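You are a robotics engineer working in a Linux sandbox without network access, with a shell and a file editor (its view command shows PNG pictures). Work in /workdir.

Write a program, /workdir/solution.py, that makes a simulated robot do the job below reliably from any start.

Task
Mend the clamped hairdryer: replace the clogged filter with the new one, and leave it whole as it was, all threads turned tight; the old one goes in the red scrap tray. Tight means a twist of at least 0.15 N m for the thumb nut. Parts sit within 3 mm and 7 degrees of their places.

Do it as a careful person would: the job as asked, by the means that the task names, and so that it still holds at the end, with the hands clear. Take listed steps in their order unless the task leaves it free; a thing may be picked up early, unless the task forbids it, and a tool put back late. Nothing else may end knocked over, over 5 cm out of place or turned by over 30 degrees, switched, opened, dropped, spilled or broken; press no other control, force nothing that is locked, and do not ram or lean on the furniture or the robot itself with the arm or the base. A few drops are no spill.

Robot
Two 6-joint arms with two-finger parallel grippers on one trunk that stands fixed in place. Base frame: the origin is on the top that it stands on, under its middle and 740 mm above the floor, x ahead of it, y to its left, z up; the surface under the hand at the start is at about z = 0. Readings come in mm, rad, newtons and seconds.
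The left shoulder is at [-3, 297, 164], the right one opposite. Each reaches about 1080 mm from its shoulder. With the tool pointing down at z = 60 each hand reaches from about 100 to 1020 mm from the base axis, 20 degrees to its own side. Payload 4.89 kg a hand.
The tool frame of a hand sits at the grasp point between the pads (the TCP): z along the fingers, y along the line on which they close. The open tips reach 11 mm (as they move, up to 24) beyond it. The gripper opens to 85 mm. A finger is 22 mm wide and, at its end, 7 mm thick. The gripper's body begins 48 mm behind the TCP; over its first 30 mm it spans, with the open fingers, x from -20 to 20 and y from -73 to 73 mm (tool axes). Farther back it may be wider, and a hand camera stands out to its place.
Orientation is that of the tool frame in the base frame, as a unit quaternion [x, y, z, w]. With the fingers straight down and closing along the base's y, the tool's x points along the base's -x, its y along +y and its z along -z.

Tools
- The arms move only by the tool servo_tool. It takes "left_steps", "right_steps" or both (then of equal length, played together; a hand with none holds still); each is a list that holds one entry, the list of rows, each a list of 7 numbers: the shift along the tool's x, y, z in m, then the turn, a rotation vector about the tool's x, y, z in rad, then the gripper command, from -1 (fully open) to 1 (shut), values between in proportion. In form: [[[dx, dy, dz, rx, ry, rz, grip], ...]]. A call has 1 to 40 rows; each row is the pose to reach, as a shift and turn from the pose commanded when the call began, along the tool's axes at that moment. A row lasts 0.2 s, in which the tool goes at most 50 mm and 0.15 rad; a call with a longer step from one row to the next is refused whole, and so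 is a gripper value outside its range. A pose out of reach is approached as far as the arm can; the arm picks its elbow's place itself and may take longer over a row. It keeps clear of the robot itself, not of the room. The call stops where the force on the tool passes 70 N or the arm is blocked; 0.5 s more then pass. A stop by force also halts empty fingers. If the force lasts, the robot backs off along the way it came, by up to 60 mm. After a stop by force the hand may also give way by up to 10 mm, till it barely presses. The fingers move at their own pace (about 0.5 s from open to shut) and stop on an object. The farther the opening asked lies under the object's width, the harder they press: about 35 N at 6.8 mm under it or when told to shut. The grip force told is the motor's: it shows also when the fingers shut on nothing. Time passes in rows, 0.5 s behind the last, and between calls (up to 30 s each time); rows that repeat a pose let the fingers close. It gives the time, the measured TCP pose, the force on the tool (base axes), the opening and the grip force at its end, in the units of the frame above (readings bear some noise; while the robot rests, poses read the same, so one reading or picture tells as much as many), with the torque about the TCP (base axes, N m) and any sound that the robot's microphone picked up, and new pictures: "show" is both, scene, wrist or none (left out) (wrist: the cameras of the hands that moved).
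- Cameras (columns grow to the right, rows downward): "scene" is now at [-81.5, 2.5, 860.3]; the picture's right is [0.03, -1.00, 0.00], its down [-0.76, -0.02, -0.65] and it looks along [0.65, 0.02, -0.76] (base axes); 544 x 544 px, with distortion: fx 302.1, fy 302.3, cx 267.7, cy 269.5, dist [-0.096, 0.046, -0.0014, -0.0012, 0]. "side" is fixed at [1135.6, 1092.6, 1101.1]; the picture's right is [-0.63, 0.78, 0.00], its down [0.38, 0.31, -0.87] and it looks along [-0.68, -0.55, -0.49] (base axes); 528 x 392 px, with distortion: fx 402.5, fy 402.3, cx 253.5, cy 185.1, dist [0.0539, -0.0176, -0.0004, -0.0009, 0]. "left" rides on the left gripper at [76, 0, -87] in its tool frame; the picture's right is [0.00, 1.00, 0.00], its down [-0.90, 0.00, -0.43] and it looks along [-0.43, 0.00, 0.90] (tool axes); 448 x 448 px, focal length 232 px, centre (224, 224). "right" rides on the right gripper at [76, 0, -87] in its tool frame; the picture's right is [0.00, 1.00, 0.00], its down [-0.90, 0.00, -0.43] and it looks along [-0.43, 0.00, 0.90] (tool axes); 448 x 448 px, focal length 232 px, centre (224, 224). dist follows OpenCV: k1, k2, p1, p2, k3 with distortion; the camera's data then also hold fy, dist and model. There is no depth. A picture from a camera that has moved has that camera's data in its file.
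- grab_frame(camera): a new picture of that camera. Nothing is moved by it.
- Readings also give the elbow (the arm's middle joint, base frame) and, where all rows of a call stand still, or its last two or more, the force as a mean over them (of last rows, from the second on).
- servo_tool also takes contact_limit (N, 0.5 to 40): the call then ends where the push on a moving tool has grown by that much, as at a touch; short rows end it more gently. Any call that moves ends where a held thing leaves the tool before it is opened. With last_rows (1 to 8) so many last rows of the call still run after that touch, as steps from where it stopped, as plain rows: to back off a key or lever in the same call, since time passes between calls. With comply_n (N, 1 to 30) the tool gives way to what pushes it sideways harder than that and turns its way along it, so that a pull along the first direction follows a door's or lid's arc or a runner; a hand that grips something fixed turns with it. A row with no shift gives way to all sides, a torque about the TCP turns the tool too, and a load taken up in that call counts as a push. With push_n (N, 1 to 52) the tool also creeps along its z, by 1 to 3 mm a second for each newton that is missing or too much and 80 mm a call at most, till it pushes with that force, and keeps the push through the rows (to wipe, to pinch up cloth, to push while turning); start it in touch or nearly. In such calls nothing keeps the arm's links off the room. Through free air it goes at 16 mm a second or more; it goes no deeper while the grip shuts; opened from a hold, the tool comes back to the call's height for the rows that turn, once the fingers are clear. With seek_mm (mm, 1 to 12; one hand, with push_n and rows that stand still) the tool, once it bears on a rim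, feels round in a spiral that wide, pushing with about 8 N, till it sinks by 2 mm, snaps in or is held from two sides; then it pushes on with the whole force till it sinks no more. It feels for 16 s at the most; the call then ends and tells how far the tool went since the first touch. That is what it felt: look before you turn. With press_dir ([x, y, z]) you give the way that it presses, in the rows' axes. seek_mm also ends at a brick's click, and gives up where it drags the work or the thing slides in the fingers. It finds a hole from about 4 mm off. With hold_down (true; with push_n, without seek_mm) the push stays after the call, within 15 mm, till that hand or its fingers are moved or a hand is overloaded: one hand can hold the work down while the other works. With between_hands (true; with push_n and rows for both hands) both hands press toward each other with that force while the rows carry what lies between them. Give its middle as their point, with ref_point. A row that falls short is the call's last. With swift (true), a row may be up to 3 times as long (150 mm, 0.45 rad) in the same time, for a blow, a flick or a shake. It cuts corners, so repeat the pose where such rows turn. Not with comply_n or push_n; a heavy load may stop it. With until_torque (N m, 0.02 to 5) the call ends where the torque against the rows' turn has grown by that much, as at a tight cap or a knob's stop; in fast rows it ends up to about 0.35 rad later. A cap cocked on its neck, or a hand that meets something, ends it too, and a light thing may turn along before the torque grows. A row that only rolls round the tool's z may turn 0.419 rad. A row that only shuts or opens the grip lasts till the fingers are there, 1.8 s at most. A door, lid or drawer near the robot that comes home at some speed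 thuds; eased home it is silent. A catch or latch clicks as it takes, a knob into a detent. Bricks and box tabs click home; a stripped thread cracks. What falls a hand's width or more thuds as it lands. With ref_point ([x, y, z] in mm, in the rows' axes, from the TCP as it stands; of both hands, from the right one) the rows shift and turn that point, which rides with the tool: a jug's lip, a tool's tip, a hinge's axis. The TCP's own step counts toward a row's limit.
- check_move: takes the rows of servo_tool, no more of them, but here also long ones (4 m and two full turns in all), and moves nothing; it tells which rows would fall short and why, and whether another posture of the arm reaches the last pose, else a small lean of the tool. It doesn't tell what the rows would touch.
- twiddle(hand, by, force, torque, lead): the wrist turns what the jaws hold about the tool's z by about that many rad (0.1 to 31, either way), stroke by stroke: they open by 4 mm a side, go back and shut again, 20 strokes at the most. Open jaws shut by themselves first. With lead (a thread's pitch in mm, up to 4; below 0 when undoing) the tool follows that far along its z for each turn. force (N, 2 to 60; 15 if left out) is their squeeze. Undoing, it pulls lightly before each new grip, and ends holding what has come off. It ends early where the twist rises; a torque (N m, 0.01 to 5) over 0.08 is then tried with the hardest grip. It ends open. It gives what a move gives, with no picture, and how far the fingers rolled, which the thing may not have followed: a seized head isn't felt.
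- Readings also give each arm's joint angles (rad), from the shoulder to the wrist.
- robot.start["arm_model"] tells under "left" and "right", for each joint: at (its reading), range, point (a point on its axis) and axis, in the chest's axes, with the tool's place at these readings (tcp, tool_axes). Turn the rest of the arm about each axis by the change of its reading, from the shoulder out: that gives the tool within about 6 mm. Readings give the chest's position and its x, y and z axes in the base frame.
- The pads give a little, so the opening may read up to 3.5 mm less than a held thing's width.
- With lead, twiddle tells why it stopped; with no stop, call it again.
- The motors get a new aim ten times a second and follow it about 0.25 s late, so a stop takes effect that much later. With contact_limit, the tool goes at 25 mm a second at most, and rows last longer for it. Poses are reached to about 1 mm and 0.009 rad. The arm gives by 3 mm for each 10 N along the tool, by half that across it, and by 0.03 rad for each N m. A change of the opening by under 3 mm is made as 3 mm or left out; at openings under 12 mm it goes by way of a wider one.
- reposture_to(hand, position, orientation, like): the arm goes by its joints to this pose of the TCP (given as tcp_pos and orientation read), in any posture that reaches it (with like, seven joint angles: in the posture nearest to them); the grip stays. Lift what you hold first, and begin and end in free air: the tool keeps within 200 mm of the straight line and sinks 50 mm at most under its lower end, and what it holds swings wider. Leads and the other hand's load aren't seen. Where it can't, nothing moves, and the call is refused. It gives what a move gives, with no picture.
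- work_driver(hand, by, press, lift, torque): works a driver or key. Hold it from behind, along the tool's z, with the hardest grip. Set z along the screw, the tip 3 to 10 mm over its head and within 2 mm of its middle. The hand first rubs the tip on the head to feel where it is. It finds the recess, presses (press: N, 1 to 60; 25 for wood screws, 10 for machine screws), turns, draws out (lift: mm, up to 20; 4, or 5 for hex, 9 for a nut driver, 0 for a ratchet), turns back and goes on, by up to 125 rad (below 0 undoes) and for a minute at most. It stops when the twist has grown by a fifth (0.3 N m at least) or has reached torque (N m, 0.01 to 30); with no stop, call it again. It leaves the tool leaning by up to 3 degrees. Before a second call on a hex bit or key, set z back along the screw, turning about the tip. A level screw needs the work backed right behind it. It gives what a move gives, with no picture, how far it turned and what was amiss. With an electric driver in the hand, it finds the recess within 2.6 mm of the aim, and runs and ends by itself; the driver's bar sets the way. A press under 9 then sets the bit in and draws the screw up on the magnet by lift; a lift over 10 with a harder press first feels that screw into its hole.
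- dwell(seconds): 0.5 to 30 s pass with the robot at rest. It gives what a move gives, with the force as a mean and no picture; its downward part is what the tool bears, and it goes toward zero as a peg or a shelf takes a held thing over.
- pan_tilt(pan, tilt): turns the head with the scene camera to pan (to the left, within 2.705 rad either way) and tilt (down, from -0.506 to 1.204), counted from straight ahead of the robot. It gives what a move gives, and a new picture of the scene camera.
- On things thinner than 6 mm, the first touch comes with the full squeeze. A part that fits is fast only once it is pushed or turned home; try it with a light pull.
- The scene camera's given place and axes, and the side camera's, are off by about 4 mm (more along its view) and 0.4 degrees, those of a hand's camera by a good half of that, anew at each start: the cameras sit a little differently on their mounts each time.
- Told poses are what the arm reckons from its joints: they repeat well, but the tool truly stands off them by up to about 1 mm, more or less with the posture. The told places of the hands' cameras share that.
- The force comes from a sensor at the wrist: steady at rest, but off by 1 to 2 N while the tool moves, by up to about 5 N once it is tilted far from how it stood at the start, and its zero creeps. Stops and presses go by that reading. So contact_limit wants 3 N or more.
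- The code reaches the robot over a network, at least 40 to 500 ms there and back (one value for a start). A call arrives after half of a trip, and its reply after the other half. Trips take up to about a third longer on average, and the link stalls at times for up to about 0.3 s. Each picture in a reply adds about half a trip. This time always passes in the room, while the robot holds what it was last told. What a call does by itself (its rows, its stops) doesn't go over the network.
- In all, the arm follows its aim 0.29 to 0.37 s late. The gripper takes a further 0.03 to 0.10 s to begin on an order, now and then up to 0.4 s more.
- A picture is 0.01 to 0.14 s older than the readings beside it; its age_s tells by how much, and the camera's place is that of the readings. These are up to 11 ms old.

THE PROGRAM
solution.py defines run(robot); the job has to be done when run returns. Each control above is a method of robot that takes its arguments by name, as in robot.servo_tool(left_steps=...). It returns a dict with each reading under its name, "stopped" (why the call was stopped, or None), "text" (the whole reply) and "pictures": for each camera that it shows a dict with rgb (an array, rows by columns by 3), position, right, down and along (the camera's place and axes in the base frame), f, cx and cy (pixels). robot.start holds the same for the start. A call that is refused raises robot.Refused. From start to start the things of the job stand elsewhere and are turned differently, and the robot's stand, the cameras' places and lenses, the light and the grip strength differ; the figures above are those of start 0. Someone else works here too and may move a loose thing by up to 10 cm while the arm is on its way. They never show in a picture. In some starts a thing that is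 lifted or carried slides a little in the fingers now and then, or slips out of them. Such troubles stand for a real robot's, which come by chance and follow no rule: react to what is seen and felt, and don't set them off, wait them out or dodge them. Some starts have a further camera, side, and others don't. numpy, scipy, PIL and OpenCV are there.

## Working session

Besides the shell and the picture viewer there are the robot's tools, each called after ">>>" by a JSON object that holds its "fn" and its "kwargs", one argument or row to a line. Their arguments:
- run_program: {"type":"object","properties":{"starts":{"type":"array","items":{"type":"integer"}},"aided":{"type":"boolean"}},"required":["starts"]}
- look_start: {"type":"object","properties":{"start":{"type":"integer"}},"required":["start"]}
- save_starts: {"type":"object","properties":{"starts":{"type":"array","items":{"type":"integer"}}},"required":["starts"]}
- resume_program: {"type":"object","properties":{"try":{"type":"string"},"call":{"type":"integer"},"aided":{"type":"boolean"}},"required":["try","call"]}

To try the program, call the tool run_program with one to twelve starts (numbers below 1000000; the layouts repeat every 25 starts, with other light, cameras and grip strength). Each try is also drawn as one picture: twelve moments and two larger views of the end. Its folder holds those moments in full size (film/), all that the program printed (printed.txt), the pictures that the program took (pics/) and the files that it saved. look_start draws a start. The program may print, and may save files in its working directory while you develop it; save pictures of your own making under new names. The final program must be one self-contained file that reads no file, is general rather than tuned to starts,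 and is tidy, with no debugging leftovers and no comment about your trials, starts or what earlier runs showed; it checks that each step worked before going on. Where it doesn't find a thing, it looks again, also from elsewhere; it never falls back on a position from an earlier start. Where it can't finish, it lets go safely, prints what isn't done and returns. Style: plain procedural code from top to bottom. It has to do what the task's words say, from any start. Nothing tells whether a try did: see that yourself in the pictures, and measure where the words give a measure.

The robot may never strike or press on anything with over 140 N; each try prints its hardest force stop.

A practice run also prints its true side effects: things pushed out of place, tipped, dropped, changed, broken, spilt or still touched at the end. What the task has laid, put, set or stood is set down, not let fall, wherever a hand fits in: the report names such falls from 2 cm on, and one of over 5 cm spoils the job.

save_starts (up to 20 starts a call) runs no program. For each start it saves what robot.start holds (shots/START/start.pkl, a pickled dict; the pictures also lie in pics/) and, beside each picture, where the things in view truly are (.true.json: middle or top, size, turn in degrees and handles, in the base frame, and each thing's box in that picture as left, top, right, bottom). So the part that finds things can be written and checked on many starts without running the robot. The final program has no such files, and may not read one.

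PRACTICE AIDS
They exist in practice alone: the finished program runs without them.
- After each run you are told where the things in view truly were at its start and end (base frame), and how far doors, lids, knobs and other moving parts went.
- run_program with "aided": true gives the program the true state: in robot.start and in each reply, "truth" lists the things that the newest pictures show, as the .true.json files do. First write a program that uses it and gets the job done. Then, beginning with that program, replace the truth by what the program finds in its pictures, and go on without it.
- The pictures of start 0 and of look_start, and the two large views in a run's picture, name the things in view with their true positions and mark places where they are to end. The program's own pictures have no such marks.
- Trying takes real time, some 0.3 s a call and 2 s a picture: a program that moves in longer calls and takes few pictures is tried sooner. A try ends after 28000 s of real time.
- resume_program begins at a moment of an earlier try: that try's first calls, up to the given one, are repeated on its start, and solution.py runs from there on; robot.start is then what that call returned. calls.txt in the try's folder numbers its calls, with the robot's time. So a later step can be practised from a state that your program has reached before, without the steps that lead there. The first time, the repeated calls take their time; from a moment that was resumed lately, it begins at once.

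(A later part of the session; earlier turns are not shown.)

View /workdir/v/a.png

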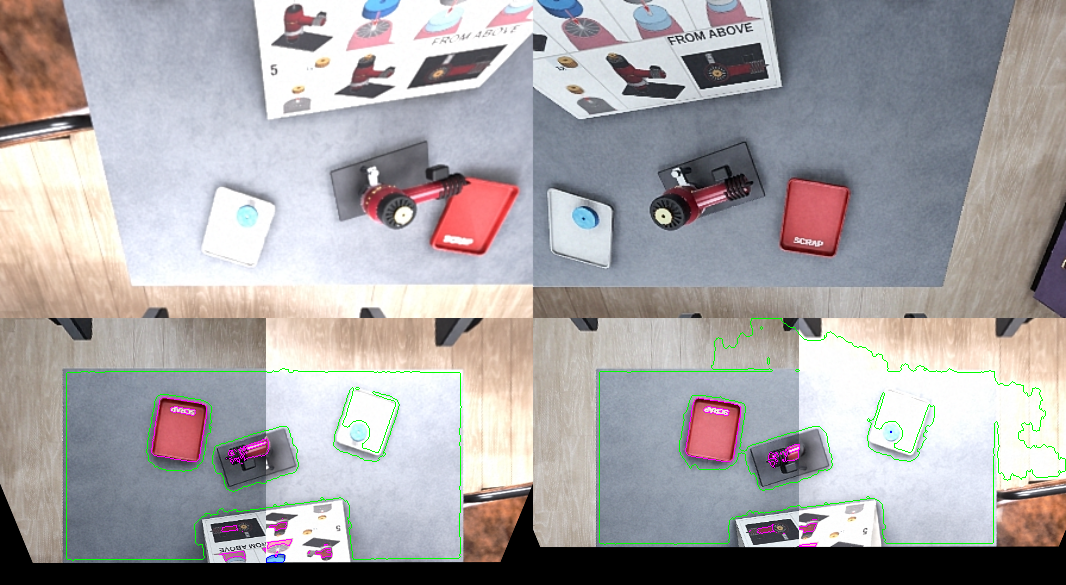

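```bash
cd /workdir && cat src/a_head.py src/b_vision.py src/c_survey.py
```

```text
"""Change the intake filter of the clamped hairdryer.

On the dryer's upright stud sit, from below: filter, lint screen, intake cover and
thumb nut. They are taken off one by one, the clogged filter goes to the scrap tray,
and the stack is built up again on the new filter. Every step begins by looking for
its part and is repeated until the part is seen where it belongs.

Lengths are in mm, angles in rad, places in the base frame.
"""
from itertools import product
from types import SimpleNamespace

import cv2
import numpy as np
from scipy.optimize import least_squares, minimize
from scipy.spatial.transform import Rotation

UP = np.array([0.0, 0.0, 1.0])
UPRIGHT = Rotation.identity()
FLIP = Rotation.from_rotvec([np.pi, 0, 0])
FINGERS_DOWN = Rotation.from_quat([0, 1, 0, 0])
CAMERA = np.array([76.0, 0.0, -87.0])  # a hand's camera in its tool frame
SIDE = {"left": 1, "right": -1}
OTHER = {"left": "right", "right": "left"}
SHOULDERS = {hand: np.array([60.0, 420.0 * side, 164.0]) for hand, side in SIDE.items()}
FOLD, STRETCH = 170.0, 765.0  # the least and the greatest distance from shoulder to wrist
TRAVEL_HEIGHT, CARRY_HEIGHT = 238.0, 78.0
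BYWAY = 72.0  # how far from the dryer's axis a carried part is clear of the barrel
DRAG = 70.0  # how far a part is drawn out of a cramped place
CELL = 3.0
YAWS = sorted(np.arange(-12, 12) * np.pi / 12, key=abs)

NUT, COVER, SCREEN, OLD, NEW = "thumb nut", "intake cover", "lint screen", "clogged filter", "new filter"
FOAM = (OLD, NEW)

# seat: height of the part's underside on the dryer. rings: the circles on its face, rim first.
# reach: how far its middle lies beyond the TCP when it is held. shut: the opening asked for to
# hold it; foam is held lightly, as its hole narrows in a grip. lightness, warmth: see tones().
PARTS = {
    NUT: SimpleNamespace(radius=13.3, height=14.0, seat=182.0, rings=(13.1, 3.0),
                         reach=19.0, shut=19.0, lightness=(-1.2, 1.2), warmth=(0.08, 1.5)),
    COVER: SimpleNamespace(radius=29.6, height=30.0, seat=152.0, rings=(28.0, 23.9, 3.3),
                           reach=15.0, shut=52.0, lightness=(-2.5, -0.25), warmth=(-0.25, 0.25)),
    SCREEN: SimpleNamespace(radius=26.0, height=10.0, seat=167.0, rings=(25.8, 23.2, 7.0, 3.2),
                            reach=17.5, shut=44.0, lightness=(-0.8, 0.7), warmth=(-0.2, 0.15)),
    OLD: SimpleNamespace(radius=26.0, height=15.0, seat=152.0, rings=(25.4, 3.25),
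                         reach=16.5, shut=43.0, lightness=(-0.75, 0.55), warmth=(0.0, 0.45)),
    NEW: SimpleNamespace(radius=26.0, height=15.0, seat=152.0, rings=(25.4, 3.25),
                         reach=16.5, shut=43.0, lightness=(-1.0, 0.8), warmth=(-2.0, -0.25)),
}
COVER_MOUTH = (29.6, 27.5)
COLLAR_RADIUS, COLLAR_HEIGHT = 9.0, 4.0  # under the nut's knurled body
STUD_RADIUS, STUD_TOP, NUT_TOP = 2.5, 190.0, 196.0
NUT_LEAD_IN = 7.3  # the nut is over the stud's tip once it is less than this above its seat

# The dryer in its own frame (x along the handle): rods, each from one ball (x, y, z, radius) to another.
HANDLE_HEIGHT = 115.0
DRYER_RODS = np.array([
    ((0, 0, 15, 23), (0, 0, 66, 34)), ((0, 0, 66, 34), (0, 0, 120, 41)), ((0, 0, 120, 41), (0, 0, 190, 34)),  # barrel
    ((0, 0, HANDLE_HEIGHT, 19), (130, 0, HANDLE_HEIGHT, 28)), ((92, 29, 110, 23), (106, 29, 110, 23)),  # handle, plug
    ((0, 55, 0, 11), (0, 55, 80, 11)), ((0, 25, 66, 16), (0, 56, 66, 16))])  # clamp
PLATE_MIDDLE, PLATE_HALF, PLATE_TOP = np.array([35.0, 12.0]), np.array([105.0, 60.0]), 10.0

TRAY_HALF, TRAY_FLOOR = np.array([85.0, 70.0]), 5.0
TRAY_RIMS = {"scrap": 22.0, "spares": 12.0}
LEAFLET_LEAN, LEAFLET_HEIGHT = 0.52, 265.0


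class Mishap(Exception):
    """A step went wrong and can be tried again."""


class Blocked(Mishap):
    """The hand could not go the way that was chosen."""


class Trouble(Exception):
    """The job cannot go on."""


# ---------------------------------------------------------------- geometry

def wrap(angle):
    return (angle + np.pi) % (2 * np.pi) - np.pi


def distance(a, b):
    """The distance between places, seen from above."""
    return np.linalg.norm(np.asarray(a)[..., :2] - np.asarray(b)[..., :2], axis=-1)


def spin(angle):
    return Rotation.from_rotvec(angle * UP)


def into_frame(points, origin, yaw):
    """Points in the axes of a thing that stands on the table at an origin, turned by a yaw."""
    return (points - np.array([*origin[:2], 0.0])) @ spin(yaw).as_matrix()


def outside_rectangle(points, half):
    """The signed distance, seen from above, to a rectangle round the origin."""
    beyond = abs(points[..., :2]) - half
    return np.linalg.norm(np.maximum(beyond, 0), axis=-1) + np.minimum(beyond.max(axis=-1), 0)


def grid(middle, half, step, z=0.0):
    """Level points round a middle, as a table with x along its rows and y along its columns."""
    half = np.broadcast_to(half, 2)
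    xs, ys = (middle[k] + step * np.arange(-(half[k] // step), half[k] // step + 1) for k in (0, 1))
    x, y = np.meshgrid(xs, ys, indexing="ij")
    return np.stack([x, y, np.full_like(x, z)], axis=-1).astype(float)


def arc(radius, z, angles):
    """Points of a level circle and its tangents there."""
    cos, sin = np.cos(angles), np.sin(angles)
    return np.stack([radius * cos, radius * sin, z + 0 * cos], axis=1), np.stack([-sin, cos, 0 * cos], axis=1)


def circle(radius, z=0.0, count=40):
    return arc(radius, z, 2 * np.pi * np.arange(count) / count)


def line(start, end, count):
    """Points of a straight line and its direction at each."""
    way = np.subtract(end, start)
    return np.linspace(start, end, count), np.tile(way / np.linalg.norm(way), (count, 1))


def join(edges):
    return np.concatenate([edge[0] for edge in edges]), np.concatenate([edge[1] for edge in edges])


def turned(edges, turn):
    return turn.apply(edges[0]), turn.apply(edges[1])


def make_pose(middle, turn=UPRIGHT, score=0.0):
    """Where a part's middle is, how it is turned, and how well the pictures bear that out."""
    return SimpleNamespace(middle=np.array(middle, float), turn=turn, score=score)


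def tilt(turn):
    return np.arccos(np.clip(turn.apply(UP)[2], -1, 1))


def rest_height(name, turn):
    """The height of a part's middle over its lowest point."""
    return PARTS[name].height / 2 * abs(np.cos(tilt(turn))) + PARTS[name].radius * np.sin(tilt(turn))


# ---------------------------------------------------------------- pictures

def camera_pose(picture, mount):
    """The place and axes of a picture's camera, corrected by the shift and turn of its mount."""
    axes = np.stack([picture["right"], picture["down"], picture["along"]], axis=1).astype(float)
    return SimpleNamespace(picture=picture, eye=picture["position"] + axes @ mount[:3],
                           axes=axes @ Rotation.from_rotvec(mount[3:]).as_matrix())


def make_view(picture, mount=np.zeros(6), grey=None):
    """A picture with its camera's pose, its slopes of brightness and the table's colour in it."""
    view = camera_pose(picture, mount)
    view.rgb, view.grey = picture["rgb"].astype(np.float32), grey
    log = cv2.GaussianBlur(np.log(view.rgb + 25), (0, 0), 0.8)
    view.du, view.dv = cv2.Sobel(log, -1, 1, 0, scale=1 / 8), cv2.Sobel(log, -1, 0, 1, scale=1 / 8)
    return view


def project(view, points):
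    picture = view.picture
    local = (np.asarray(points, float) - view.eye) @ view.axes
    depth = np.maximum(local[..., 2], 1.0)
    x, y = local[..., 0] / depth, local[..., 1] / depth
    if "dist" in picture:
        k1, k2, p1, p2, k3 = picture["dist"]
        r2 = x * x + y * y
        scale = 1 + r2 * (k1 + r2 * (k2 + r2 * k3))
        x, y = (x * scale + 2 * p1 * x * y + p2 * (r2 + 2 * x * x),
                y * scale + 2 * p2 * x * y + p1 * (r2 + 2 * y * y))
    return np.stack([picture["cx"] + picture["f"] * x, picture["cy"] + picture.get("fy", picture["f"]) * y], axis=-1)


def sample(image, pixels):
    """The image's three channels at these pixels; zero outside the picture."""
    flat = np.clip(pixels, -9, 9999).astype(np.float32).reshape(-1, 2)
    table = np.zeros((len(flat) // 256 + 1, 256, 2), np.float32)
    table.reshape(-1, 2)[:len(flat)] = flat
    values = cv2.remap(image, table, None, cv2.INTER_LINEAR)
    return values.reshape(-1, 3)[:len(flat)].reshape(pixels.shape[:-1] + (3,))


def colours(view, points):
    return sample(view.rgb, project(view, points))


def tones(rgb, grey):
    """Lightness, redness and warmth of colours, as logarithms against the table's grey."""
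    red, green, blue = np.moveaxis(np.log(rgb + 8) - np.log(grey + 8), -1, 0)
    return (red + green + blue) / 3, red - 2 * green + blue, red - blue


def edge_score(view, edges, places, contrast=0.04):
    """For each place of a set of edges, roughly the share of them that the picture shows."""
    points, tangents = edges
    world = np.reshape(places, (-1, 1, 3)) + points
    pixels = project(view, world)
    way = project(view, world + 0.1 * tangents) - pixels
    way = (way / (np.linalg.norm(way, axis=-1, keepdims=True) + 1e-9)).astype(np.float32)
    du, dv = sample(view.du, pixels), sample(view.dv, pixels)
    across = ((du * way[..., 1:] - dv * way[..., :1]) ** 2).mean(axis=-1)
    along = ((du * way[..., :1] + dv * way[..., 1:]) ** 2).mean(axis=-1)
    return ((np.sqrt(across) - np.sqrt(along)) / np.sqrt(across + along + contrast ** 2)).mean(axis=-1)


def best_place(view, edges, places, contrast=0.04):
    """The place among these at which the edges show best, and their score there."""
    places = places.reshape(-1, 3)
    scores = edge_score(view, edges, places, contrast)
    return places[scores.argmax()], scores.max()


def climb(score, steps):
    """The offsets from zero with the best score, searched at the scale of the steps; a zero step stays."""
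    basis = np.diag(steps).astype(float)[np.nonzero(steps)]
    simplex = np.vstack([np.zeros(len(basis)), np.eye(len(basis))])
    found = minimize(lambda q: -score(q @ basis), simplex[0], method="Nelder-Mead",
                     options={"initial_simplex": simplex, "xatol": 0.04, "fatol": 2e-4})
    return found.x @ basis


def centre_edges(view, edges, guess, half):
    """Where level edges of known height lie near a guess, and their score."""
    place, _ = best_place(view, edges, grid(guess, half, 0.8, guess[2]))
    place = place + climb(lambda shift: edge_score(view, edges, place + shift, 0.12)[0], (0.4, 0.4, 0))
    return place, edge_score(view, edges, place)[0]


# ---------------------------------------------------------------- parts in pictures

def spoke_edges(z):
    """The edges of the sixteen spokes in the cover's face."""
    spoke = join([line((15, side, z), (22, side, z), 3) for side in (-1.8, 1.8)])
    return join([turned(spoke, spin(k * np.pi / 8)) for k in range(16)])


SPOKES = spoke_edges(PARTS[COVER].height / 2)


def face_edges(name, end):
    """The edges on a part's top (end 1) or underside (end -1)."""
    part = PARTS[name]
    z = end * part.height / 2
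    if name == COVER and end < 0:
        return [circle(radius, z) for radius in COVER_MOUTH]
    if name == NUT and end < 0:
        return [circle(part.rings[0], z + COLLAR_HEIGHT), circle(part.rings[1], z)]
    return [circle(radius, z) for radius in part.rings] + [SPOKES] * (name == COVER)


def outline(name, pose, eye):
    """The edges that a part shows to an eye, as offsets from its middle."""
    part = PARTS[name]
    x, y, z = pose.turn.apply(eye - pose.middle, inverse=True)
    end, aside = np.copysign(1, z), np.hypot(x, y)
    face_on = abs(z) - part.height / 2 > 0.3 * aside
    edges = face_edges(name, end) if face_on else []
    if not face_on or abs(np.cos(tilt(pose.turn))) < 0.7 < aside / (2 * part.radius):
        seen = np.arctan2(y, x) + np.arccos(min(part.radius / aside, 1)) * np.linspace(-1, 1, 20)
        ends = {1: part.height / 2, -1: -part.height / 2 + COLLAR_HEIGHT * (name == NUT)}
        near, far = arc(part.radius, ends[end], seen), arc(part.radius, ends[-end], seen)
        edges += [far] + [near] * (not face_on) + [line(near[0][k], far[0][k], 12) for k in (0, -1)]
        if name == NUT and not face_on:
            edges.append(arc(COLLAR_RADIUS, -part.height / 2, seen + np.pi * (end < 0)))
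    return turned(join(edges), pose.turn)


def looks_like(view, name, pose):
    """Whether the picture has the part's colour where this pose puts it."""
    part = PARTS[name]
    x, y, z = pose.turn.apply(view.eye - pose.middle, inverse=True)
    if abs(z) > 0.6 * np.hypot(x, y):
        skin = join([circle(share * part.radius, np.copysign(part.height / 2, z), 20) for share in (0.45, 0.75)])
        shade = 1.2 * np.sin(tilt(pose.turn))
    else:
        seen = np.arctan2(y, x) + np.linspace(-0.9, 0.9, 20)
        skin = join([arc(part.radius, share * part.height, seen) for share in (-0.2, 0.2)])
        shade = 1.2
    rgb = np.median(colours(view, pose.middle + pose.turn.apply(skin[0])), axis=0)
    lightness, redness, warmth = tones(rgb, view.grey)
    if name in (NUT, SCREEN) and rgb.max() > 228 and warmth > -0.15:
        return True  # metal that mirrors a lamp
    return (part.lightness[0] - shade < lightness < part.lightness[1]
            and part.warmth[0] < warmth < part.warmth[1] and redness < 0.35)


def pose_score(views, name, pose, contrast=0.04):
    return np.mean([edge_score(view, outline(name, pose, view.eye), pose.middle, contrast)[0] for view in views])


def refine(views, name, pose):
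    """The pose near a given one that fits several pictures best."""
    def moved(offsets):
        return make_pose(pose.middle + offsets[:3], pose.turn * Rotation.from_rotvec(offsets[3:]))

    def best(choices):
        return max(map(moved, np.array(list(choices))), key=lambda other: pose_score(views, name, other, 0.12))

    ray = (pose.middle - views[0].eye) / np.linalg.norm(pose.middle - views[0].eye)
    pose = best([*(depth * ray), 0, 0, 0] for depth in np.arange(-7.5, 8, 1.5))
    twist = 0.03 * (name == COVER)
    if twist:
        pose = best([0, 0, 0, 0, 0, k * np.pi / 64] for k in range(8))
    for scale in (1.0, 0.4):
        steps = scale * np.array([1.5, 1.5, 2.5, 0.06, 0.06, twist])
        pose = moved(climb(lambda offsets: pose_score(views, name, moved(offsets), 0.12), steps))
    pose.score = pose_score(views, name, pose)
    return pose


def recentre(view, name, pose, half):
    """A pose shifted on the level to where one picture shows the part."""
    middle, score = centre_edges(view, outline(name, pose, view.eye), pose.middle, half)
    return make_pose(middle, pose.turn, score)


def facing(view, pose):
    """The cosine of the angle at which a view sees a part's top."""
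    return (view.eye - pose.middle) @ pose.turn.apply(UP) / np.linalg.norm(view.eye - pose.middle)


def spokes_show(views, pose):
    """How well the views show spokes on the cover's top; a middling score if none of them faces it."""
    views = [view for view in views if facing(view, pose) > 0.55]
    return max((np.mean([edge_score(view, turned(SPOKES, pose.turn * spin(k * np.pi / 64)), pose.middle)[0]
                         for view in views]) for k in range(8) if views), default=0.25)


def collar_shows(view, pose):
    """Whether the nut's hole stands proud of its rim on the end that faces a close view."""
    outward = pose.turn.apply(UP) * np.sign(facing(view, pose))
    rim, hole = (turned(circle(radius), pose.turn) for radius in PARTS[NUT].rings)
    middle, _ = centre_edges(view, rim, pose.middle + 5 * outward, 4)
    heights = np.arange(-2, 6.1, 0.25)
    return heights[edge_score(view, hole, middle + np.outer(heights, outward), 0.3).argmax()] > COLLAR_HEIGHT / 2


def which_way_up(views, name, pose, last):
    """Settle which end of a part is its top: the cover's has spokes, the nut's no collar; else the higher.

    A part that lies on its side where it was last known to lie has not turned round.
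    """
    ways = [pose, make_pose(pose.middle, pose.turn * FLIP, pose.score)]
    alike = pose.turn.apply(UP) @ last.turn.apply(UP)
    if abs(np.cos(tilt(pose.turn))) < 0.3 and abs(alike) > 0.9 and distance(pose.middle, last.middle) < 30:
        return ways[int(alike < 0)]
    if name == COVER:
        return max(ways, key=lambda way: spokes_show(views, way))
    if name != NUT or pose.middle[2] > 145:
        return min(ways, key=lambda way: tilt(way.turn))
    for view in views:
        if np.linalg.norm(view.eye - pose.middle) < 220 and 0.35 < abs(facing(view, pose)) < 0.96:
            return ways[int(collar_shows(view, pose) == (facing(view, pose) > 0))]
    return pose


def resting_turns(name):
    """The ways in which a part may lie, in groups: flat, leaning, leaning steeply, and fallen on its side or over."""
    def leaned(lean, step, count):
        return [spin(k * step) * Rotation.from_rotvec([0, lean, 0]) for k in range(count)]

    fallen = leaned(np.pi / 2, np.pi / 18, 36 if name == NUT else 18) + [FLIP] * (name == COVER)
    flat = leaned(0, np.pi / 32, 2 if name == COVER else 1)
    return flat, leaned(0.38, np.pi / 4, 8), leaned(0.75, np.pi / 6, 12) + leaned(1.15, np.pi / 9, 18), fallen


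def guess_poses(view, name, middle, half, floors, turns):
    """The likeliest poses of a part that rests at one of these heights in a square round a middle."""
    guesses = []
    for turn in turns:
        for floor in floors:
            for tile in grid(middle, half, 44, floor + rest_height(name, turn)).reshape(-1, 3):
                pitch = np.linalg.norm(view.eye - tile) / 160
                edges = outline(name, make_pose(tile, turn), view.eye)
                place, score = best_place(view, (edges[0][::2], edges[1][::2]), grid(tile, 23, pitch, tile[2]))
                if score > 0.15:
                    place, score = best_place(view, edges, grid(place, pitch, pitch / 2, place[2]))
                    guesses.append(make_pose(place, turn, score))
    return sorted((guess for guess in guesses if looks_like(view, name, guess)), key=lambda guess: -guess.score)


# ---------------------------------------------------------------- the table in pictures

def clearance(mask):
    """How far each cell of a plan's mask lies inside it."""
    return CELL * cv2.distanceTransform(np.pad(mask, 1).astype(np.uint8), cv2.DIST_L2, 5)[1:-1, 1:-1]


def patches(mask, least, most=np.inf):
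    """The connected patches of a plan's mask whose area lies between two bounds."""
    _, labels, sizes, _ = cv2.connectedComponentsWithStats(mask.astype(np.uint8), connectivity=4)
    areas = sizes[:, cv2.CC_STAT_AREA] * CELL ** 2
    return [labels == k for k in range(1, len(areas)) if least < areas[k] < most]


def hull(mask):
    corners = cv2.convexHull(cv2.findNonZero(mask.astype(np.uint8)))
    return cv2.fillConvexPoly(np.zeros(mask.shape, np.uint8), corners, 1) > 0


def plan_values(plan, places, points):
    """What a plan, laid out on these places, holds at some points."""
    cells = np.round((points[..., :2] - places[0, 0, :2]) / CELL).astype(int)
    cells = np.clip(cells, 0, np.array(plan.shape) - 1)
    return plan[cells[..., 0], cells[..., 1]]


def table_grey(rgb):
    """The table's colour, from a sample of colours that are mostly the table's."""
    redness = tones(rgb, np.median(rgb, axis=0))[1]
    return np.median(rgb[redness <= max(0.1, redness.min())], axis=0)


def bare_table(rgb, grey, near):
    """The cells of a plan that show the empty table top: wide, even, grey patches that reach into a near region."""
    lightness, _, warmth = tones(cv2.GaussianBlur(rgb, (0, 0), 1.2), grey)
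    slope = sum(cv2.Sobel(tone, -1, k, 1 - k, scale=1 / 8) ** 2
                for tone in (lightness / 0.04, warmth / 0.016) for k in (0, 1))
    smooth = (slope < 1) & (abs(lightness) < 0.6) & (abs(warmth) < 0.1)
    wide = [patch for patch in patches(clearance(smooth) > 12, 40000) if patch[near].any()]
    wide = np.any([np.zeros_like(smooth)] + wide, axis=0)
    return smooth & (cv2.dilate(wide.astype(np.uint8), cv2.getStructuringElement(cv2.MORPH_ELLIPSE, (11, 11))) > 0)


def read_leaflet(table, lightness, places):
    """The foot of the leaflet's board: a long line that is darker beyond, with no free table before it."""
    middles = grid((370, 0), (130, 250), 6).reshape(-1, 1, 3)
    board, foot = grid((-36, 0), (27, 216), 27).reshape(-1, 3), grid((0, 0), (0, 198), 18).reshape(-1, 3)
    found = []
    for yaw in np.arange(-0.5, 0.51, 0.025):
        before, beyond = (plan_values(lightness, places, middles + spin(yaw).apply(foot + (ahead, 0, 0)))
                          for ahead in (-5, 5))
        free = plan_values(table, places, middles + spin(yaw).apply(board))
        scores = np.tanh((before - beyond) / 0.2).mean(axis=1) - 2 * free.mean(axis=1)
        found.append(SimpleNamespace(middle=middles[scores.argmax(), 0], yaw=yaw, score=scores.max()))
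    return max(found, key=lambda foot: foot.score)


def leaflet_gap(foot, points):
    """How far points keep from the leaflet, whose board leans back from its foot toward the robot."""
    ahead, across, height = np.moveaxis(into_frame(points, foot.middle, foot.yaw), -1, 0)
    off_board = ahead * np.cos(LEAFLET_LEAN) + height * np.sin(LEAFLET_LEAN) - 8
    return np.max([off_board, height - LEAFLET_HEIGHT, abs(across) - 320], axis=0)


def read_layout(views):
    """The table and the rough places of the things on it, from views high above; None if any is missing."""
    places = grid((480, 0), (400, 800), CELL)
    table, shades = False, []
    for view in views:
        rgb, near = colours(view, places), outside_rectangle(places - view.eye - (120, 0, 0), (130, 260)) < 0
        grey = table_grey(rgb[near])
        table |= bare_table(rgb, grey, near)
        shades.append(tones(rgb, grey))
    if table.sum() * CELL ** 2 < 150000:
        return None
    nearest = np.argmin([distance(places, view.eye) for view in views], axis=0)
    lightness, redness, warmth = np.choose(nearest, shades)
    top, leaflet = hull(table), read_leaflet(table, lightness, places)
    unprinted = leaflet_gap(leaflet, places) > 0

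    red = clearance(cv2.morphologyEx((top & (redness > 0.3)).astype(np.uint8), cv2.MORPH_CLOSE, np.ones((7, 7))))
    scrap = places[red > red.max() - 6].mean(axis=0)
    over_scrap = plan_values(nearest, places, scrap)  # in this view the dryer leans away from the red tray
    dryer = places[(shades[over_scrap][1] > 0.25) & unprinted & (clearance(red < 48) > 70) & (clearance(~top) < 100)]
    spares = [places[patch].mean(axis=0) for patch in patches((warmth < -0.35) & unprinted, 1200, 5000)
              if clearance(top)[patch].min() > 20]
    if leaflet.score < 0.4 or red.max() < 52 or len(dryer) * CELL ** 2 < 1500 or not spares:
        return None
    axis, eye = np.median(dryer, axis=0), views[over_scrap].eye
    axis = (axis + (eye - axis) * HANDLE_HEIGHT / eye[2])[:2]
    return SimpleNamespace(places=places, room=clearance(table), inland=clearance(top), leaflet=leaflet, axis=axis,
                           scrap=scrap, spare=min(spares, key=lambda place: distance(place, axis)))


def read_tray(view, kind, guess, half):
    """A tray's middle and turn, from its rim near a guess; None if it doesn't show."""
    x, y, z = *(TRAY_HALF - 1), TRAY_RIMS[kind]
    rim = join([line((-x + 18, side * y, z), (x - 18, side * y, z), 10) for side in (-1, 1)]
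               + [line((side * x, -y + 18, z), (side * x, y - 18, z), 8) for side in (-1, 1)])
    places = grid(guess, half, 3.0)
    redness, lightness = (tones(colours(view, places + TRAY_FLOOR * UP), view.grey)[k] for k in (1, 0))
    places = places[redness > 0.25] if kind == "scrap" else places[(lightness > 0) | (redness < -0.25)]
    if len(places) == 0:
        return None
    place, _, yaw = max(((*best_place(view, turned(rim, spin(yaw)), places), yaw)
                         for yaw in np.arange(-np.pi / 2, np.pi / 2, 0.06)), key=lambda found: found[1])

    def score(offsets):
        return edge_score(view, turned(rim, spin(yaw + offsets[3])), place + offsets[:3])[0]

    offsets = climb(score, (1, 1, 0, 0.02))
    return SimpleNamespace(middle=place + offsets[:3], yaw=yaw + offsets[3]) if score(offsets) > 0.4 else None


def read_handle(views, axis):
    """The direction from the dryer's axis in which all views show its red handle."""
    yaws = np.arange(0, 2 * np.pi, 0.03)
    points = np.array([*axis, 0]) + np.stack([arc(radius, HANDLE_HEIGHT + 10, yaws)[0] for radius in (50, 65, 80)])
    red = np.mean([tones(colours(view, points), view.grey)[1] > 0.3 for view in views], axis=(0, 1))
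    return np.angle(np.sum(red ** 4 * np.exp(1j * yaws)))
```

```bash
cd /workdir && cat src/d_motion.py src/e_find.py
```

```text
# ---------------------------------------------------------------- moving

def command(job, control, **arguments):
    """Call a control of the robot, keep its readings, and tell why it stopped early, if it did."""
    job.state = getattr(job.robot, control)(**arguments)
    return job.state["stopped"]


def servo(job, hand, rows, **options):
    return command(job, "servo_tool", **{hand + "_steps": [np.asarray(rows, float).tolist()]}, **options)


def look(job, hand):
    return make_view(job.robot.grab_frame(camera=hand)["pictures"][hand], job.mounts[hand], job.greys.get(hand))


def tool_pose(job, hand):
    return np.array(job.state[hand + "_tcp_pos"], float), Rotation.from_quat(job.state[hand + "_orientation"])


def attitude(yaw, lean):
    """Fingers down, turned about the vertical, then leaned so that the hand's camera rises."""
    return spin(yaw) * FINGERS_DOWN * Rotation.from_rotvec([0, lean, 0])


def tool_angles(job, hand):
    """The hand's yaw, counted on past half a turn as the wrist is wound, and its lean."""
    joints = job.state[hand + "_joint angles"]
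    wound = SIDE[hand] * (joints[6] - joints[0])
    turn = tool_pose(job, hand)[1]
    x, y, _ = turn.apply([0, 1, 0])
    yaw = wound + wrap(np.arctan2(-x, y) - wound)
    return yaw, (attitude(yaw, 0).inv() * turn).as_rotvec()[1]


def grip_value(opening):
    return 1 - 2 * opening / 85


def tip_reach(opening):
    """How far the fingertips stand beyond the TCP."""
    return np.interp(opening, [10, 27, 40, 52, 60, 70, 85], [24.2, 23.7, 22.5, 20.6, 18.8, 16.0, 10.9])


def stroke(job, hand, place, yaw, lean, step, **options):
    """One call's worth of the straight way to a pose; tells why it stopped and whether that was all the way."""
    start, turn = tool_pose(job, hand)
    start_yaw = tool_angles(job, hand)[0]
    slant, end_slant = (attitude(start_yaw, 0).inv() * turn).as_rotvec(), np.array([0, lean, 0])
    angle = np.hypot(yaw - start_yaw, np.linalg.norm(end_slant - slant))
    count = int(max(np.linalg.norm(place - start) / step, angle / 0.14)) + 1
    rows = []
    for share in np.arange(1, count + 1)[:40 if angle < 2.5 else 18] / count:
        aim = attitude(start_yaw + share * (yaw - start_yaw), 0)
        aim = aim * Rotation.from_rotvec(slant + share * (end_slant - slant))
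        rows.append([*turn.apply(share * (place - start) / 1000, inverse=True), *(turn.inv() * aim).as_rotvec(),
                     grip_value(job.openings[hand])])
    return servo(job, hand, rows, **options), len(rows) == count


def glide(job, hand, place, yaw, lean, step, touch=None):
    """Move the tool straight toward a pose. With a touch in newtons, tell whether such a push ended the move."""
    options = {"contact_limit": touch} if touch else {}
    for _ in range(12):
        stopped, last = stroke(job, hand, np.asarray(place, float), yaw, lean, step, **options)
        if stopped and "left the tool" in stopped:
            if job.held and hand == job.hand:
                check_hold(job)
        elif stopped and touch:
            return True
        elif stopped:
            raise Blocked(f"the {hand} hand was stopped: {stopped}")
        elif last:
            break
    return False


def move(job, hand, place, yaw=0.0, lean=0.0, step=35.0, touch=None):
    """Glide to a pose and, unless a touch ends the move, make sure that the tool got there."""
    if glide(job, hand, place, yaw, lean, step, touch):
        return True
    reached, turn = tool_pose(job, hand)
    if np.linalg.norm(reached - place) > 5 or (turn.inv() * attitude(yaw, lean)).magnitude() > 0.08:
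        raise Blocked(f"the {hand} hand did not reach its aim")
    return False


def creep(job, hand, place, yaw=0.0, lean=0.0):
    """Move slowly along a way that should be free, and stop at any touch."""
    if move(job, hand, place, yaw, lean, step=15, touch=8):
        raise Blocked(f"the {hand} hand met something on its way")


def settle(job, hand, place, yaw=0.0, lean=0.0):
    """Take out what a move leaves of its way."""
    for _ in range(3):
        if np.linalg.norm(tool_pose(job, hand)[0] - place) > 0.3:
            move(job, hand, place, yaw, lean)


def set_fingers(job, hand, opening, rows=2):
    """Open or shut the fingers to a width, gradually if over many rows."""
    widths = np.linspace(job.openings[hand], opening, rows)[1:]
    job.openings[hand] = opening
    servo(job, hand, [[0, 0, 0, 0, 0, 0, grip_value(width)] for width in [*widths, opening]])


def gate(place, turn):
    """Where the line of the fingers through a low place meets the carrying height."""
    ahead = turn.apply(UP)
    return place + max(CARRY_HEIGHT - place[2], 0) / min(ahead[2], -0.5) * ahead


def rise(job, hand, height=TRAVEL_HEIGHT):
    """Draw the hand back along its fingers from the table, then straight up to a height."""
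    yaw, lean = tool_angles(job, hand)
    place = gate(*tool_pose(job, hand))
    for aim, step in ((place, 15), ([*place[:2], height], 30)):
        if tool_pose(job, hand)[0][2] < aim[2] - 2:
            glide(job, hand, aim, yaw, lean, 6 if job.held else step)


def stand_up(job, hand):
    """Raise a hand to the height at which it passes over the dryer, with its fingers pointing down."""
    rise(job, hand)
    yaw, lean = tool_angles(job, hand)
    if abs(lean) > 0.1:
        glide(job, hand, tool_pose(job, hand)[0], yaw, 0.0, 30)


def rest(job, hand):
    """Take a hand out of the way, high up on its own side."""
    stand_up(job, hand)
    aside = max(290, SIDE[hand] * job.axis[1] + 270)
    place = np.array([job.axis[0], SIDE[hand] * aside, 390])
    if np.linalg.norm(tool_pose(job, hand)[0] - place) > 20:
        move(job, hand, place)


def travel(job, hand, place, yaw=0.0, height=TRAVEL_HEIGHT):
    """Bring a hand over a place, above everything on the table, with the other hand out of its way."""
    if hand != job.hand:
        rest(job, OTHER[hand])
        job.hand = hand
    stand_up(job, hand)
    move(job, hand, [*place[:2], height], yaw, step=45)


def swing(hand, place):
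    """The turn of the arm's first joint when its wrist is over a place; below zero it is outward."""
    ahead, left, _ = np.moveaxis(place - SHOULDERS[hand], -1, 0)
    return np.arctan2(-SIDE[hand] * left, ahead) - np.arcsin(np.minimum(133 / np.hypot(ahead, left), 1))


def within_reach(hand, place, height=TRAVEL_HEIGHT):
    """A place for the hand, drawn in so far that the elbow stays bent and the upper arm high."""
    shoulder = SHOULDERS[hand]
    farthest = np.hypot(100 + np.sqrt(STRETCH ** 2 - (height + 242 - shoulder[2]) ** 2), 133)
    return shoulder[:2] + (place[:2] - shoulder[:2]) * min(1, farthest / distance(place, shoulder))


def look_from(job, hand, place, yaw=0.0, height=TRAVEL_HEIGHT):
    travel(job, hand, within_reach(hand, place, height), yaw, height)
    return look(job, hand)


# ---------------------------------------------------------------- finding things

def survey(job):
    """Find the table and the things on it with both hands' cameras, from elsewhere if something is hidden."""
    for ahead, aside, height in ((440, 230, 560), (480, 320, 540), (420, 160, 590)):
        for hand, side in SIDE.items():
            move(job, hand, [ahead, side * aside, height])
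        layout = read_layout([look(job, hand) for hand in SIDE])
        if layout:
            break
    else:
        raise Trouble("the dryer, its leaflet, the scrap tray and the new filter are not all in sight")
    job.layout, job.axis = layout, layout.axis
    job.poses[NEW] = make_pose(layout.spare + (TRAY_FLOOR + PARTS[NEW].height / 2) * UP)
    job.trays = {"scrap": SimpleNamespace(middle=layout.scrap, yaw=0.0),
                 "spares": SimpleNamespace(middle=layout.spare, yaw=0.0)}


def spot_nut(job, hand):
    """Find the nut on the dryer from above, and note the table's colour in this hand's camera."""
    for shift in ((20, 0), (70, -70), (70, 70), (0, -110), (0, 110)):
        view = look_from(job, hand, job.axis + shift, height=300)
        places = grid(view.eye + (40, 0, 0), (120, 260), 10)
        bare = places[plan_values(job.layout.room, job.layout.places, places) > 15]
        job.greys[hand] = view.grey = np.median(colours(view, bare), axis=0)
        for nut in guess_poses(view, NUT, job.axis, 88, [PARTS[NUT].seat], [UPRIGHT])[:3]:
            cover = make_pose(nut.middle - 22 * UP)
            if nut.score > 0.45 and looks_like(view, COVER, cover):
                return nut.middle[:2]
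    raise Trouble("the thumb nut is not in sight on the dryer")


def calibrate(job, hand):
    """Work out from several views of the nut where the dryer's axis is and how the hand's camera sits."""
    face = join([circle(radius) for radius in PARTS[NUT].rings])
    for _ in range(3):
        top = np.array([*spot_nut(job, hand), NUT_TOP])
        sightings = []
        for shift, yaw, height in (((0, 0), 0, 300), ((0, 0), 1.57, 240), ((50, 60), 0, 240), ((50, -60), 0, 240),
                                   ((0, 0), -1.57, 240), ((0, 0), 0, 218)):
            view = look_from(job, hand, top[:2] + shift, yaw, height)
            place, score = centre_edges(view, face, top, 14)
            if score > 0.45:
                sightings.append((view, project(view, place)))

        def misfit(guess):
            errors = [project(camera_pose(view.picture, guess[:6]), guess[6:]) - pixel for view, pixel in sightings]
            return np.hstack([np.ravel(errors) / 0.2, guess[:3] / 3, guess[3:6] / 0.005, (guess[8] - NUT_TOP) / 0.4])

        fit = least_squares(misfit, np.array([0, 0, 0, 0, 0, 0, *top]))
        if len(sightings) >= 5 and abs(fit.fun).max() < 5:
            job.mounts[hand], job.axis = fit.x[:6], fit.x[6:8]
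            job.studs[hand] = np.array([*job.axis, STUD_TOP])
            job.handle = read_handle([view for view, _ in sightings], job.axis)
            return
    raise Trouble(f"the {hand} camera's views of the thumb nut do not agree")


def follow_dryer(job, hand, place):
    """Note that a hand sees the stud at this place now: the dryer shifts with its clamp if it is pushed."""
    shift = place[:2] - job.studs[hand][:2]
    job.axis = job.axis + shift
    for stud in job.studs.values():
        stud[:2] += shift


def note_stud(job, hand):
    """Measure anew where the tip of the stud stands."""
    view = look_from(job, hand, job.axis + (55, 0))
    stud, score = centre_edges(view, circle(STUD_RADIUS), job.studs[hand], 3.2)
    if score > 0.66:
        follow_dryer(job, hand, stud)


def note_trays(job, view, place):
    """Measure anew the trays that stand near a place."""
    for kind, tray in job.trays.items():
        if distance(tray.middle, place) < 200:
            job.trays[kind] = read_tray(view, kind, tray.middle, 111) or tray


def on_dryer(job, pose):
    return distance(pose.middle, job.axis) < 45 and pose.middle[2] > 145


def on_stud(job, name, pose):
    """Whether a part stands upright on the dryer, so near the axis that the stud must be within it."""
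    return on_dryer(job, pose) and distance(pose.middle, job.axis) < PARTS[name].radius - 2 and tilt(pose.turn) < 0.25


def home_pose(job, name):
    return make_pose([*job.axis, PARTS[name].seat + PARTS[name].height / 2])


def at_home(job, name, pose):
    return on_stud(job, name, pose) and abs(pose.middle[2] - home_pose(job, name).middle[2]) < 2.2


def in_tray(job, kind, place, margin=0.0):
    tray = job.trays[kind]
    return outside_rectangle(into_frame(place, tray.middle, tray.yaw), TRAY_HALF) < -margin


def off_plate(job, points):
    return outside_rectangle(into_frame(points, job.axis, job.handle)[..., :2] - PLATE_MIDDLE, PLATE_HALF)


def laid(job, name, pose, slack):
    """A pose that is within a slack of resting squarely on what is under it, made exactly so."""
    lean, hinge = tilt(pose.turn), np.cross(UP, pose.turn.apply(UP))
    square = np.pi / 2 * np.round(lean / (np.pi / 2))
    turn = Rotation.from_rotvec((square - lean) * hinge / max(np.linalg.norm(hinge), 1e-9)) * pose.turn
    if on_dryer(job, pose):
        floor = PARTS[name].seat
    elif any(in_tray(job, kind, pose.middle) for kind in job.trays):
        floor = TRAY_FLOOR
    else:
        floor = PLATE_TOP if off_plate(job, pose.middle) < 0 else 0.0
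    height = floor + rest_height(name, turn)
    if abs(square - lean) < slack and abs(height - pose.middle[2]) < 36 * slack:
        return make_pose([*pose.middle[:2], height], turn, pose.score)
    return make_pose(pose.middle, turn, pose.score) if on_stud(job, name, pose) else pose


def hand_for(job, place):
    return "left" if place[1] > job.axis[1] else "right"


def in_plain_sight(job, middle, eye):
    """Whether the line from an eye to a place on the table keeps well clear of the dryer."""
    return middle[2] > 145 or dryer_gap(job, np.linspace(middle, eye, 20)[3:]).min() > 15


def may_hover(job, hand, place):
    """Whether a hand can look down from over a place, clear of the leaflet and of its own shoulder."""
    foot = job.layout.leaflet
    ahead = into_frame(np.array([*place[:2], 0]), foot.middle, foot.yaw)[0]
    return ahead > -90 and distance(place, SHOULDERS[hand]) > 270


def view_from_aside(job, hand, middle, views):
    """A further picture of a place, from where it is not hidden and apart from the given views."""
    def merit(place):
        eye = np.array([*place, TRAVEL_HEIGHT]) + FINGERS_DOWN.apply(CAMERA)
        return (may_hover(job, hand, place), all(distance(eye, view.eye) > 55 for view in views),
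                in_plain_sight(job, middle, eye))

    shifts = [(0, 0), (76, 0)] + [point[:2] + (76, 0) for radius in (65, 130) for point in circle(radius, count=8)[0]]
    return look_from(job, hand, max((within_reach(hand, middle[:2] + shift) for shift in shifts), key=merit))


def close_views(job, hand, name, middle):
    """Pictures of a place on the table from close above and from two sides, as far as the hand has room."""
    place, views, yaws = np.array([*middle[:2], 2 * PARTS[name].radius + 42]), [], []
    for yaw in YAWS:
        if (len(views) < 2 and all(abs(wrap(yaw - other)) > 1.2 for other in yaws)
                and hand_room(job, hand, name, place, yaw, 0, 85, 85) > 10):
            job.openings[hand] = 85.0
            travel(job, hand, place, yaw)
            creep(job, hand, place, yaw)
            views.append(look(job, hand))
            yaws.append(yaw)
    return views


def confirm(job, name, views, pose):
    """Fit a guess to the pictures; None unless it is this part, clearly seen."""
    fitted = refine(views, name, pose)
    pose = which_way_up(views, name, fitted, job.poses[name])
    if pose is not fitted:
        pose = refine(views, name, pose)
    sunk = rest_height(name, pose.turn) - pose.middle[2]
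    if pose.score < 0.42 or sunk > 9 or not any(looks_like(view, name, pose) for view in views):
        return None
    if name in (OLD, SCREEN):
        lift = (PARTS[name].height - PARTS[SCREEN].height) / 2 * pose.turn.apply(UP)
        hub = turned(circle(PARTS[SCREEN].rings[2], PARTS[SCREEN].height / 2), pose.turn)
        has_hub = np.mean([edge_score(view, hub, pose.middle + lift)[0] for view in views]) > 0.35
        if tilt(pose.turn) < 1 and has_hub != (name == SCREEN):
            return None
    pose.views = views
    return pose


def likely_places(job, name, guesses):
    """The three best guesses that lie apart from each other, on the table and not on another part."""
    layout, chosen = job.layout, []
    taken = [(pose.middle, PARTS[other].radius + 5) for other, pose in job.poses.items()
             if other != name and not on_dryer(job, pose)]
    for guess in guesses:
        middle = guess.middle
        if (guess.score > 0.33 and len(chosen) < 3 and all(distance(middle, place) > apart for place, apart in taken)
                and leaflet_gap(layout.leaflet, middle) > -10
                and plan_values(layout.inland, layout.places, middle) > 0):
            chosen.append(guess)
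            taken.append((middle, 20))
    return chosen


def two_views(job, hand, place, views):
    """Complete some pictures of a place to two that show it from different sides."""
    views = [view for view in views if in_plain_sight(job, place, view.eye)][:2]
    while len(views) < 2:
        views.append(view_from_aside(job, hand, place, views))
    return views


def convincing(name, pose):
    """Whether the pictures leave no doubt of a pose; the black cover shows least when it stands upright."""
    return pose.score > (0.47 if name == COVER and tilt(pose.turn) < 0.25 else 0.53)


def sight(job, name, hand, middle, half, floors):
    """Look down on a place for a part that rests at one of these heights: first for it flat, then in any way."""
    first, groups = look_from(job, hand, middle), resting_turns(name)
    for guess in likely_places(job, name, guess_poses(first, name, middle, half, floors, groups[0])):
        if guess.score > 0.42:
            pose = confirm(job, name, two_views(job, hand, guess.middle, [first]), guess)
            if pose and convincing(name, pose) and laid(job, name, pose, 0.22) is not pose:
                return pose
    for guess in likely_places(job, name, guess_poses(first, name, middle, half, floors, sum(groups, []))):
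        views = [] if on_dryer(job, guess) else close_views(job, hand, name, guess.middle)
        views = two_views(job, hand, guess.middle, views + [first])
        rivals = [confirm(job, name, pair, seed) for pair in (views, views[::-1]) for turns in groups
                  for seed in guess_poses(pair[0], name, guess.middle, 0, floors, turns)[:3]]
        if any(rivals):
            return max(filter(None, rivals), key=lambda rival: rival.score)
    return None


def find(job, name, hand):
    """Find a part: where it was last, then all over the table. On the dryer it is looked for with this hand.

    A doubtful sighting is followed up only if the whole table shows nothing better.
    """
    last, layout = job.poses[name].middle, job.layout
    places = [place for place in grid(job.axis + (50, 0), (300, 700), 150).reshape(-1, 3)
              if plan_values(layout.inland, layout.places, place - (70, 0, 0)) > 0
              and may_hover(job, hand_for(job, place), place) and swing(hand_for(job, place), place) > -0.8]
    searches = [(hand_for(job, place), place, 132, [TRAY_FLOOR - 1])
                for place in [last] + sorted(places, key=lambda place: distance(place, last))]
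    searches.insert(0 if distance(last, job.axis) < 70 and last[2] > 145 else 1,
                    (hand, job.axis, 44, np.arange(PARTS[name].seat - 8, STUD_TOP + 4, 8)))
    sightings = []
    for search in searches:
        try:
            sightings += filter(None, [sight(job, name, *search)])
        except Blocked as mishap:
            print(f"While looking for the {name}: {mishap}.")
        if sightings and convincing(name, sightings[-1]):
            break
    else:
        job.vain_searches += 1
    if not sightings or job.vain_searches > 2:
        raise Trouble(f"the {name} is nowhere in plain sight")
    job.poses[name] = pose = max(sightings, key=lambda pose: (convincing(name, pose), pose.score))
    seated = on_stud(job, name, pose) if name == NUT else at_home(job, name, pose)
    if seated and convincing(name, pose) and distance(pose.middle, job.studs[hand]) > 2.5:
        follow_dryer(job, hand, pose.middle)
    return pose
```

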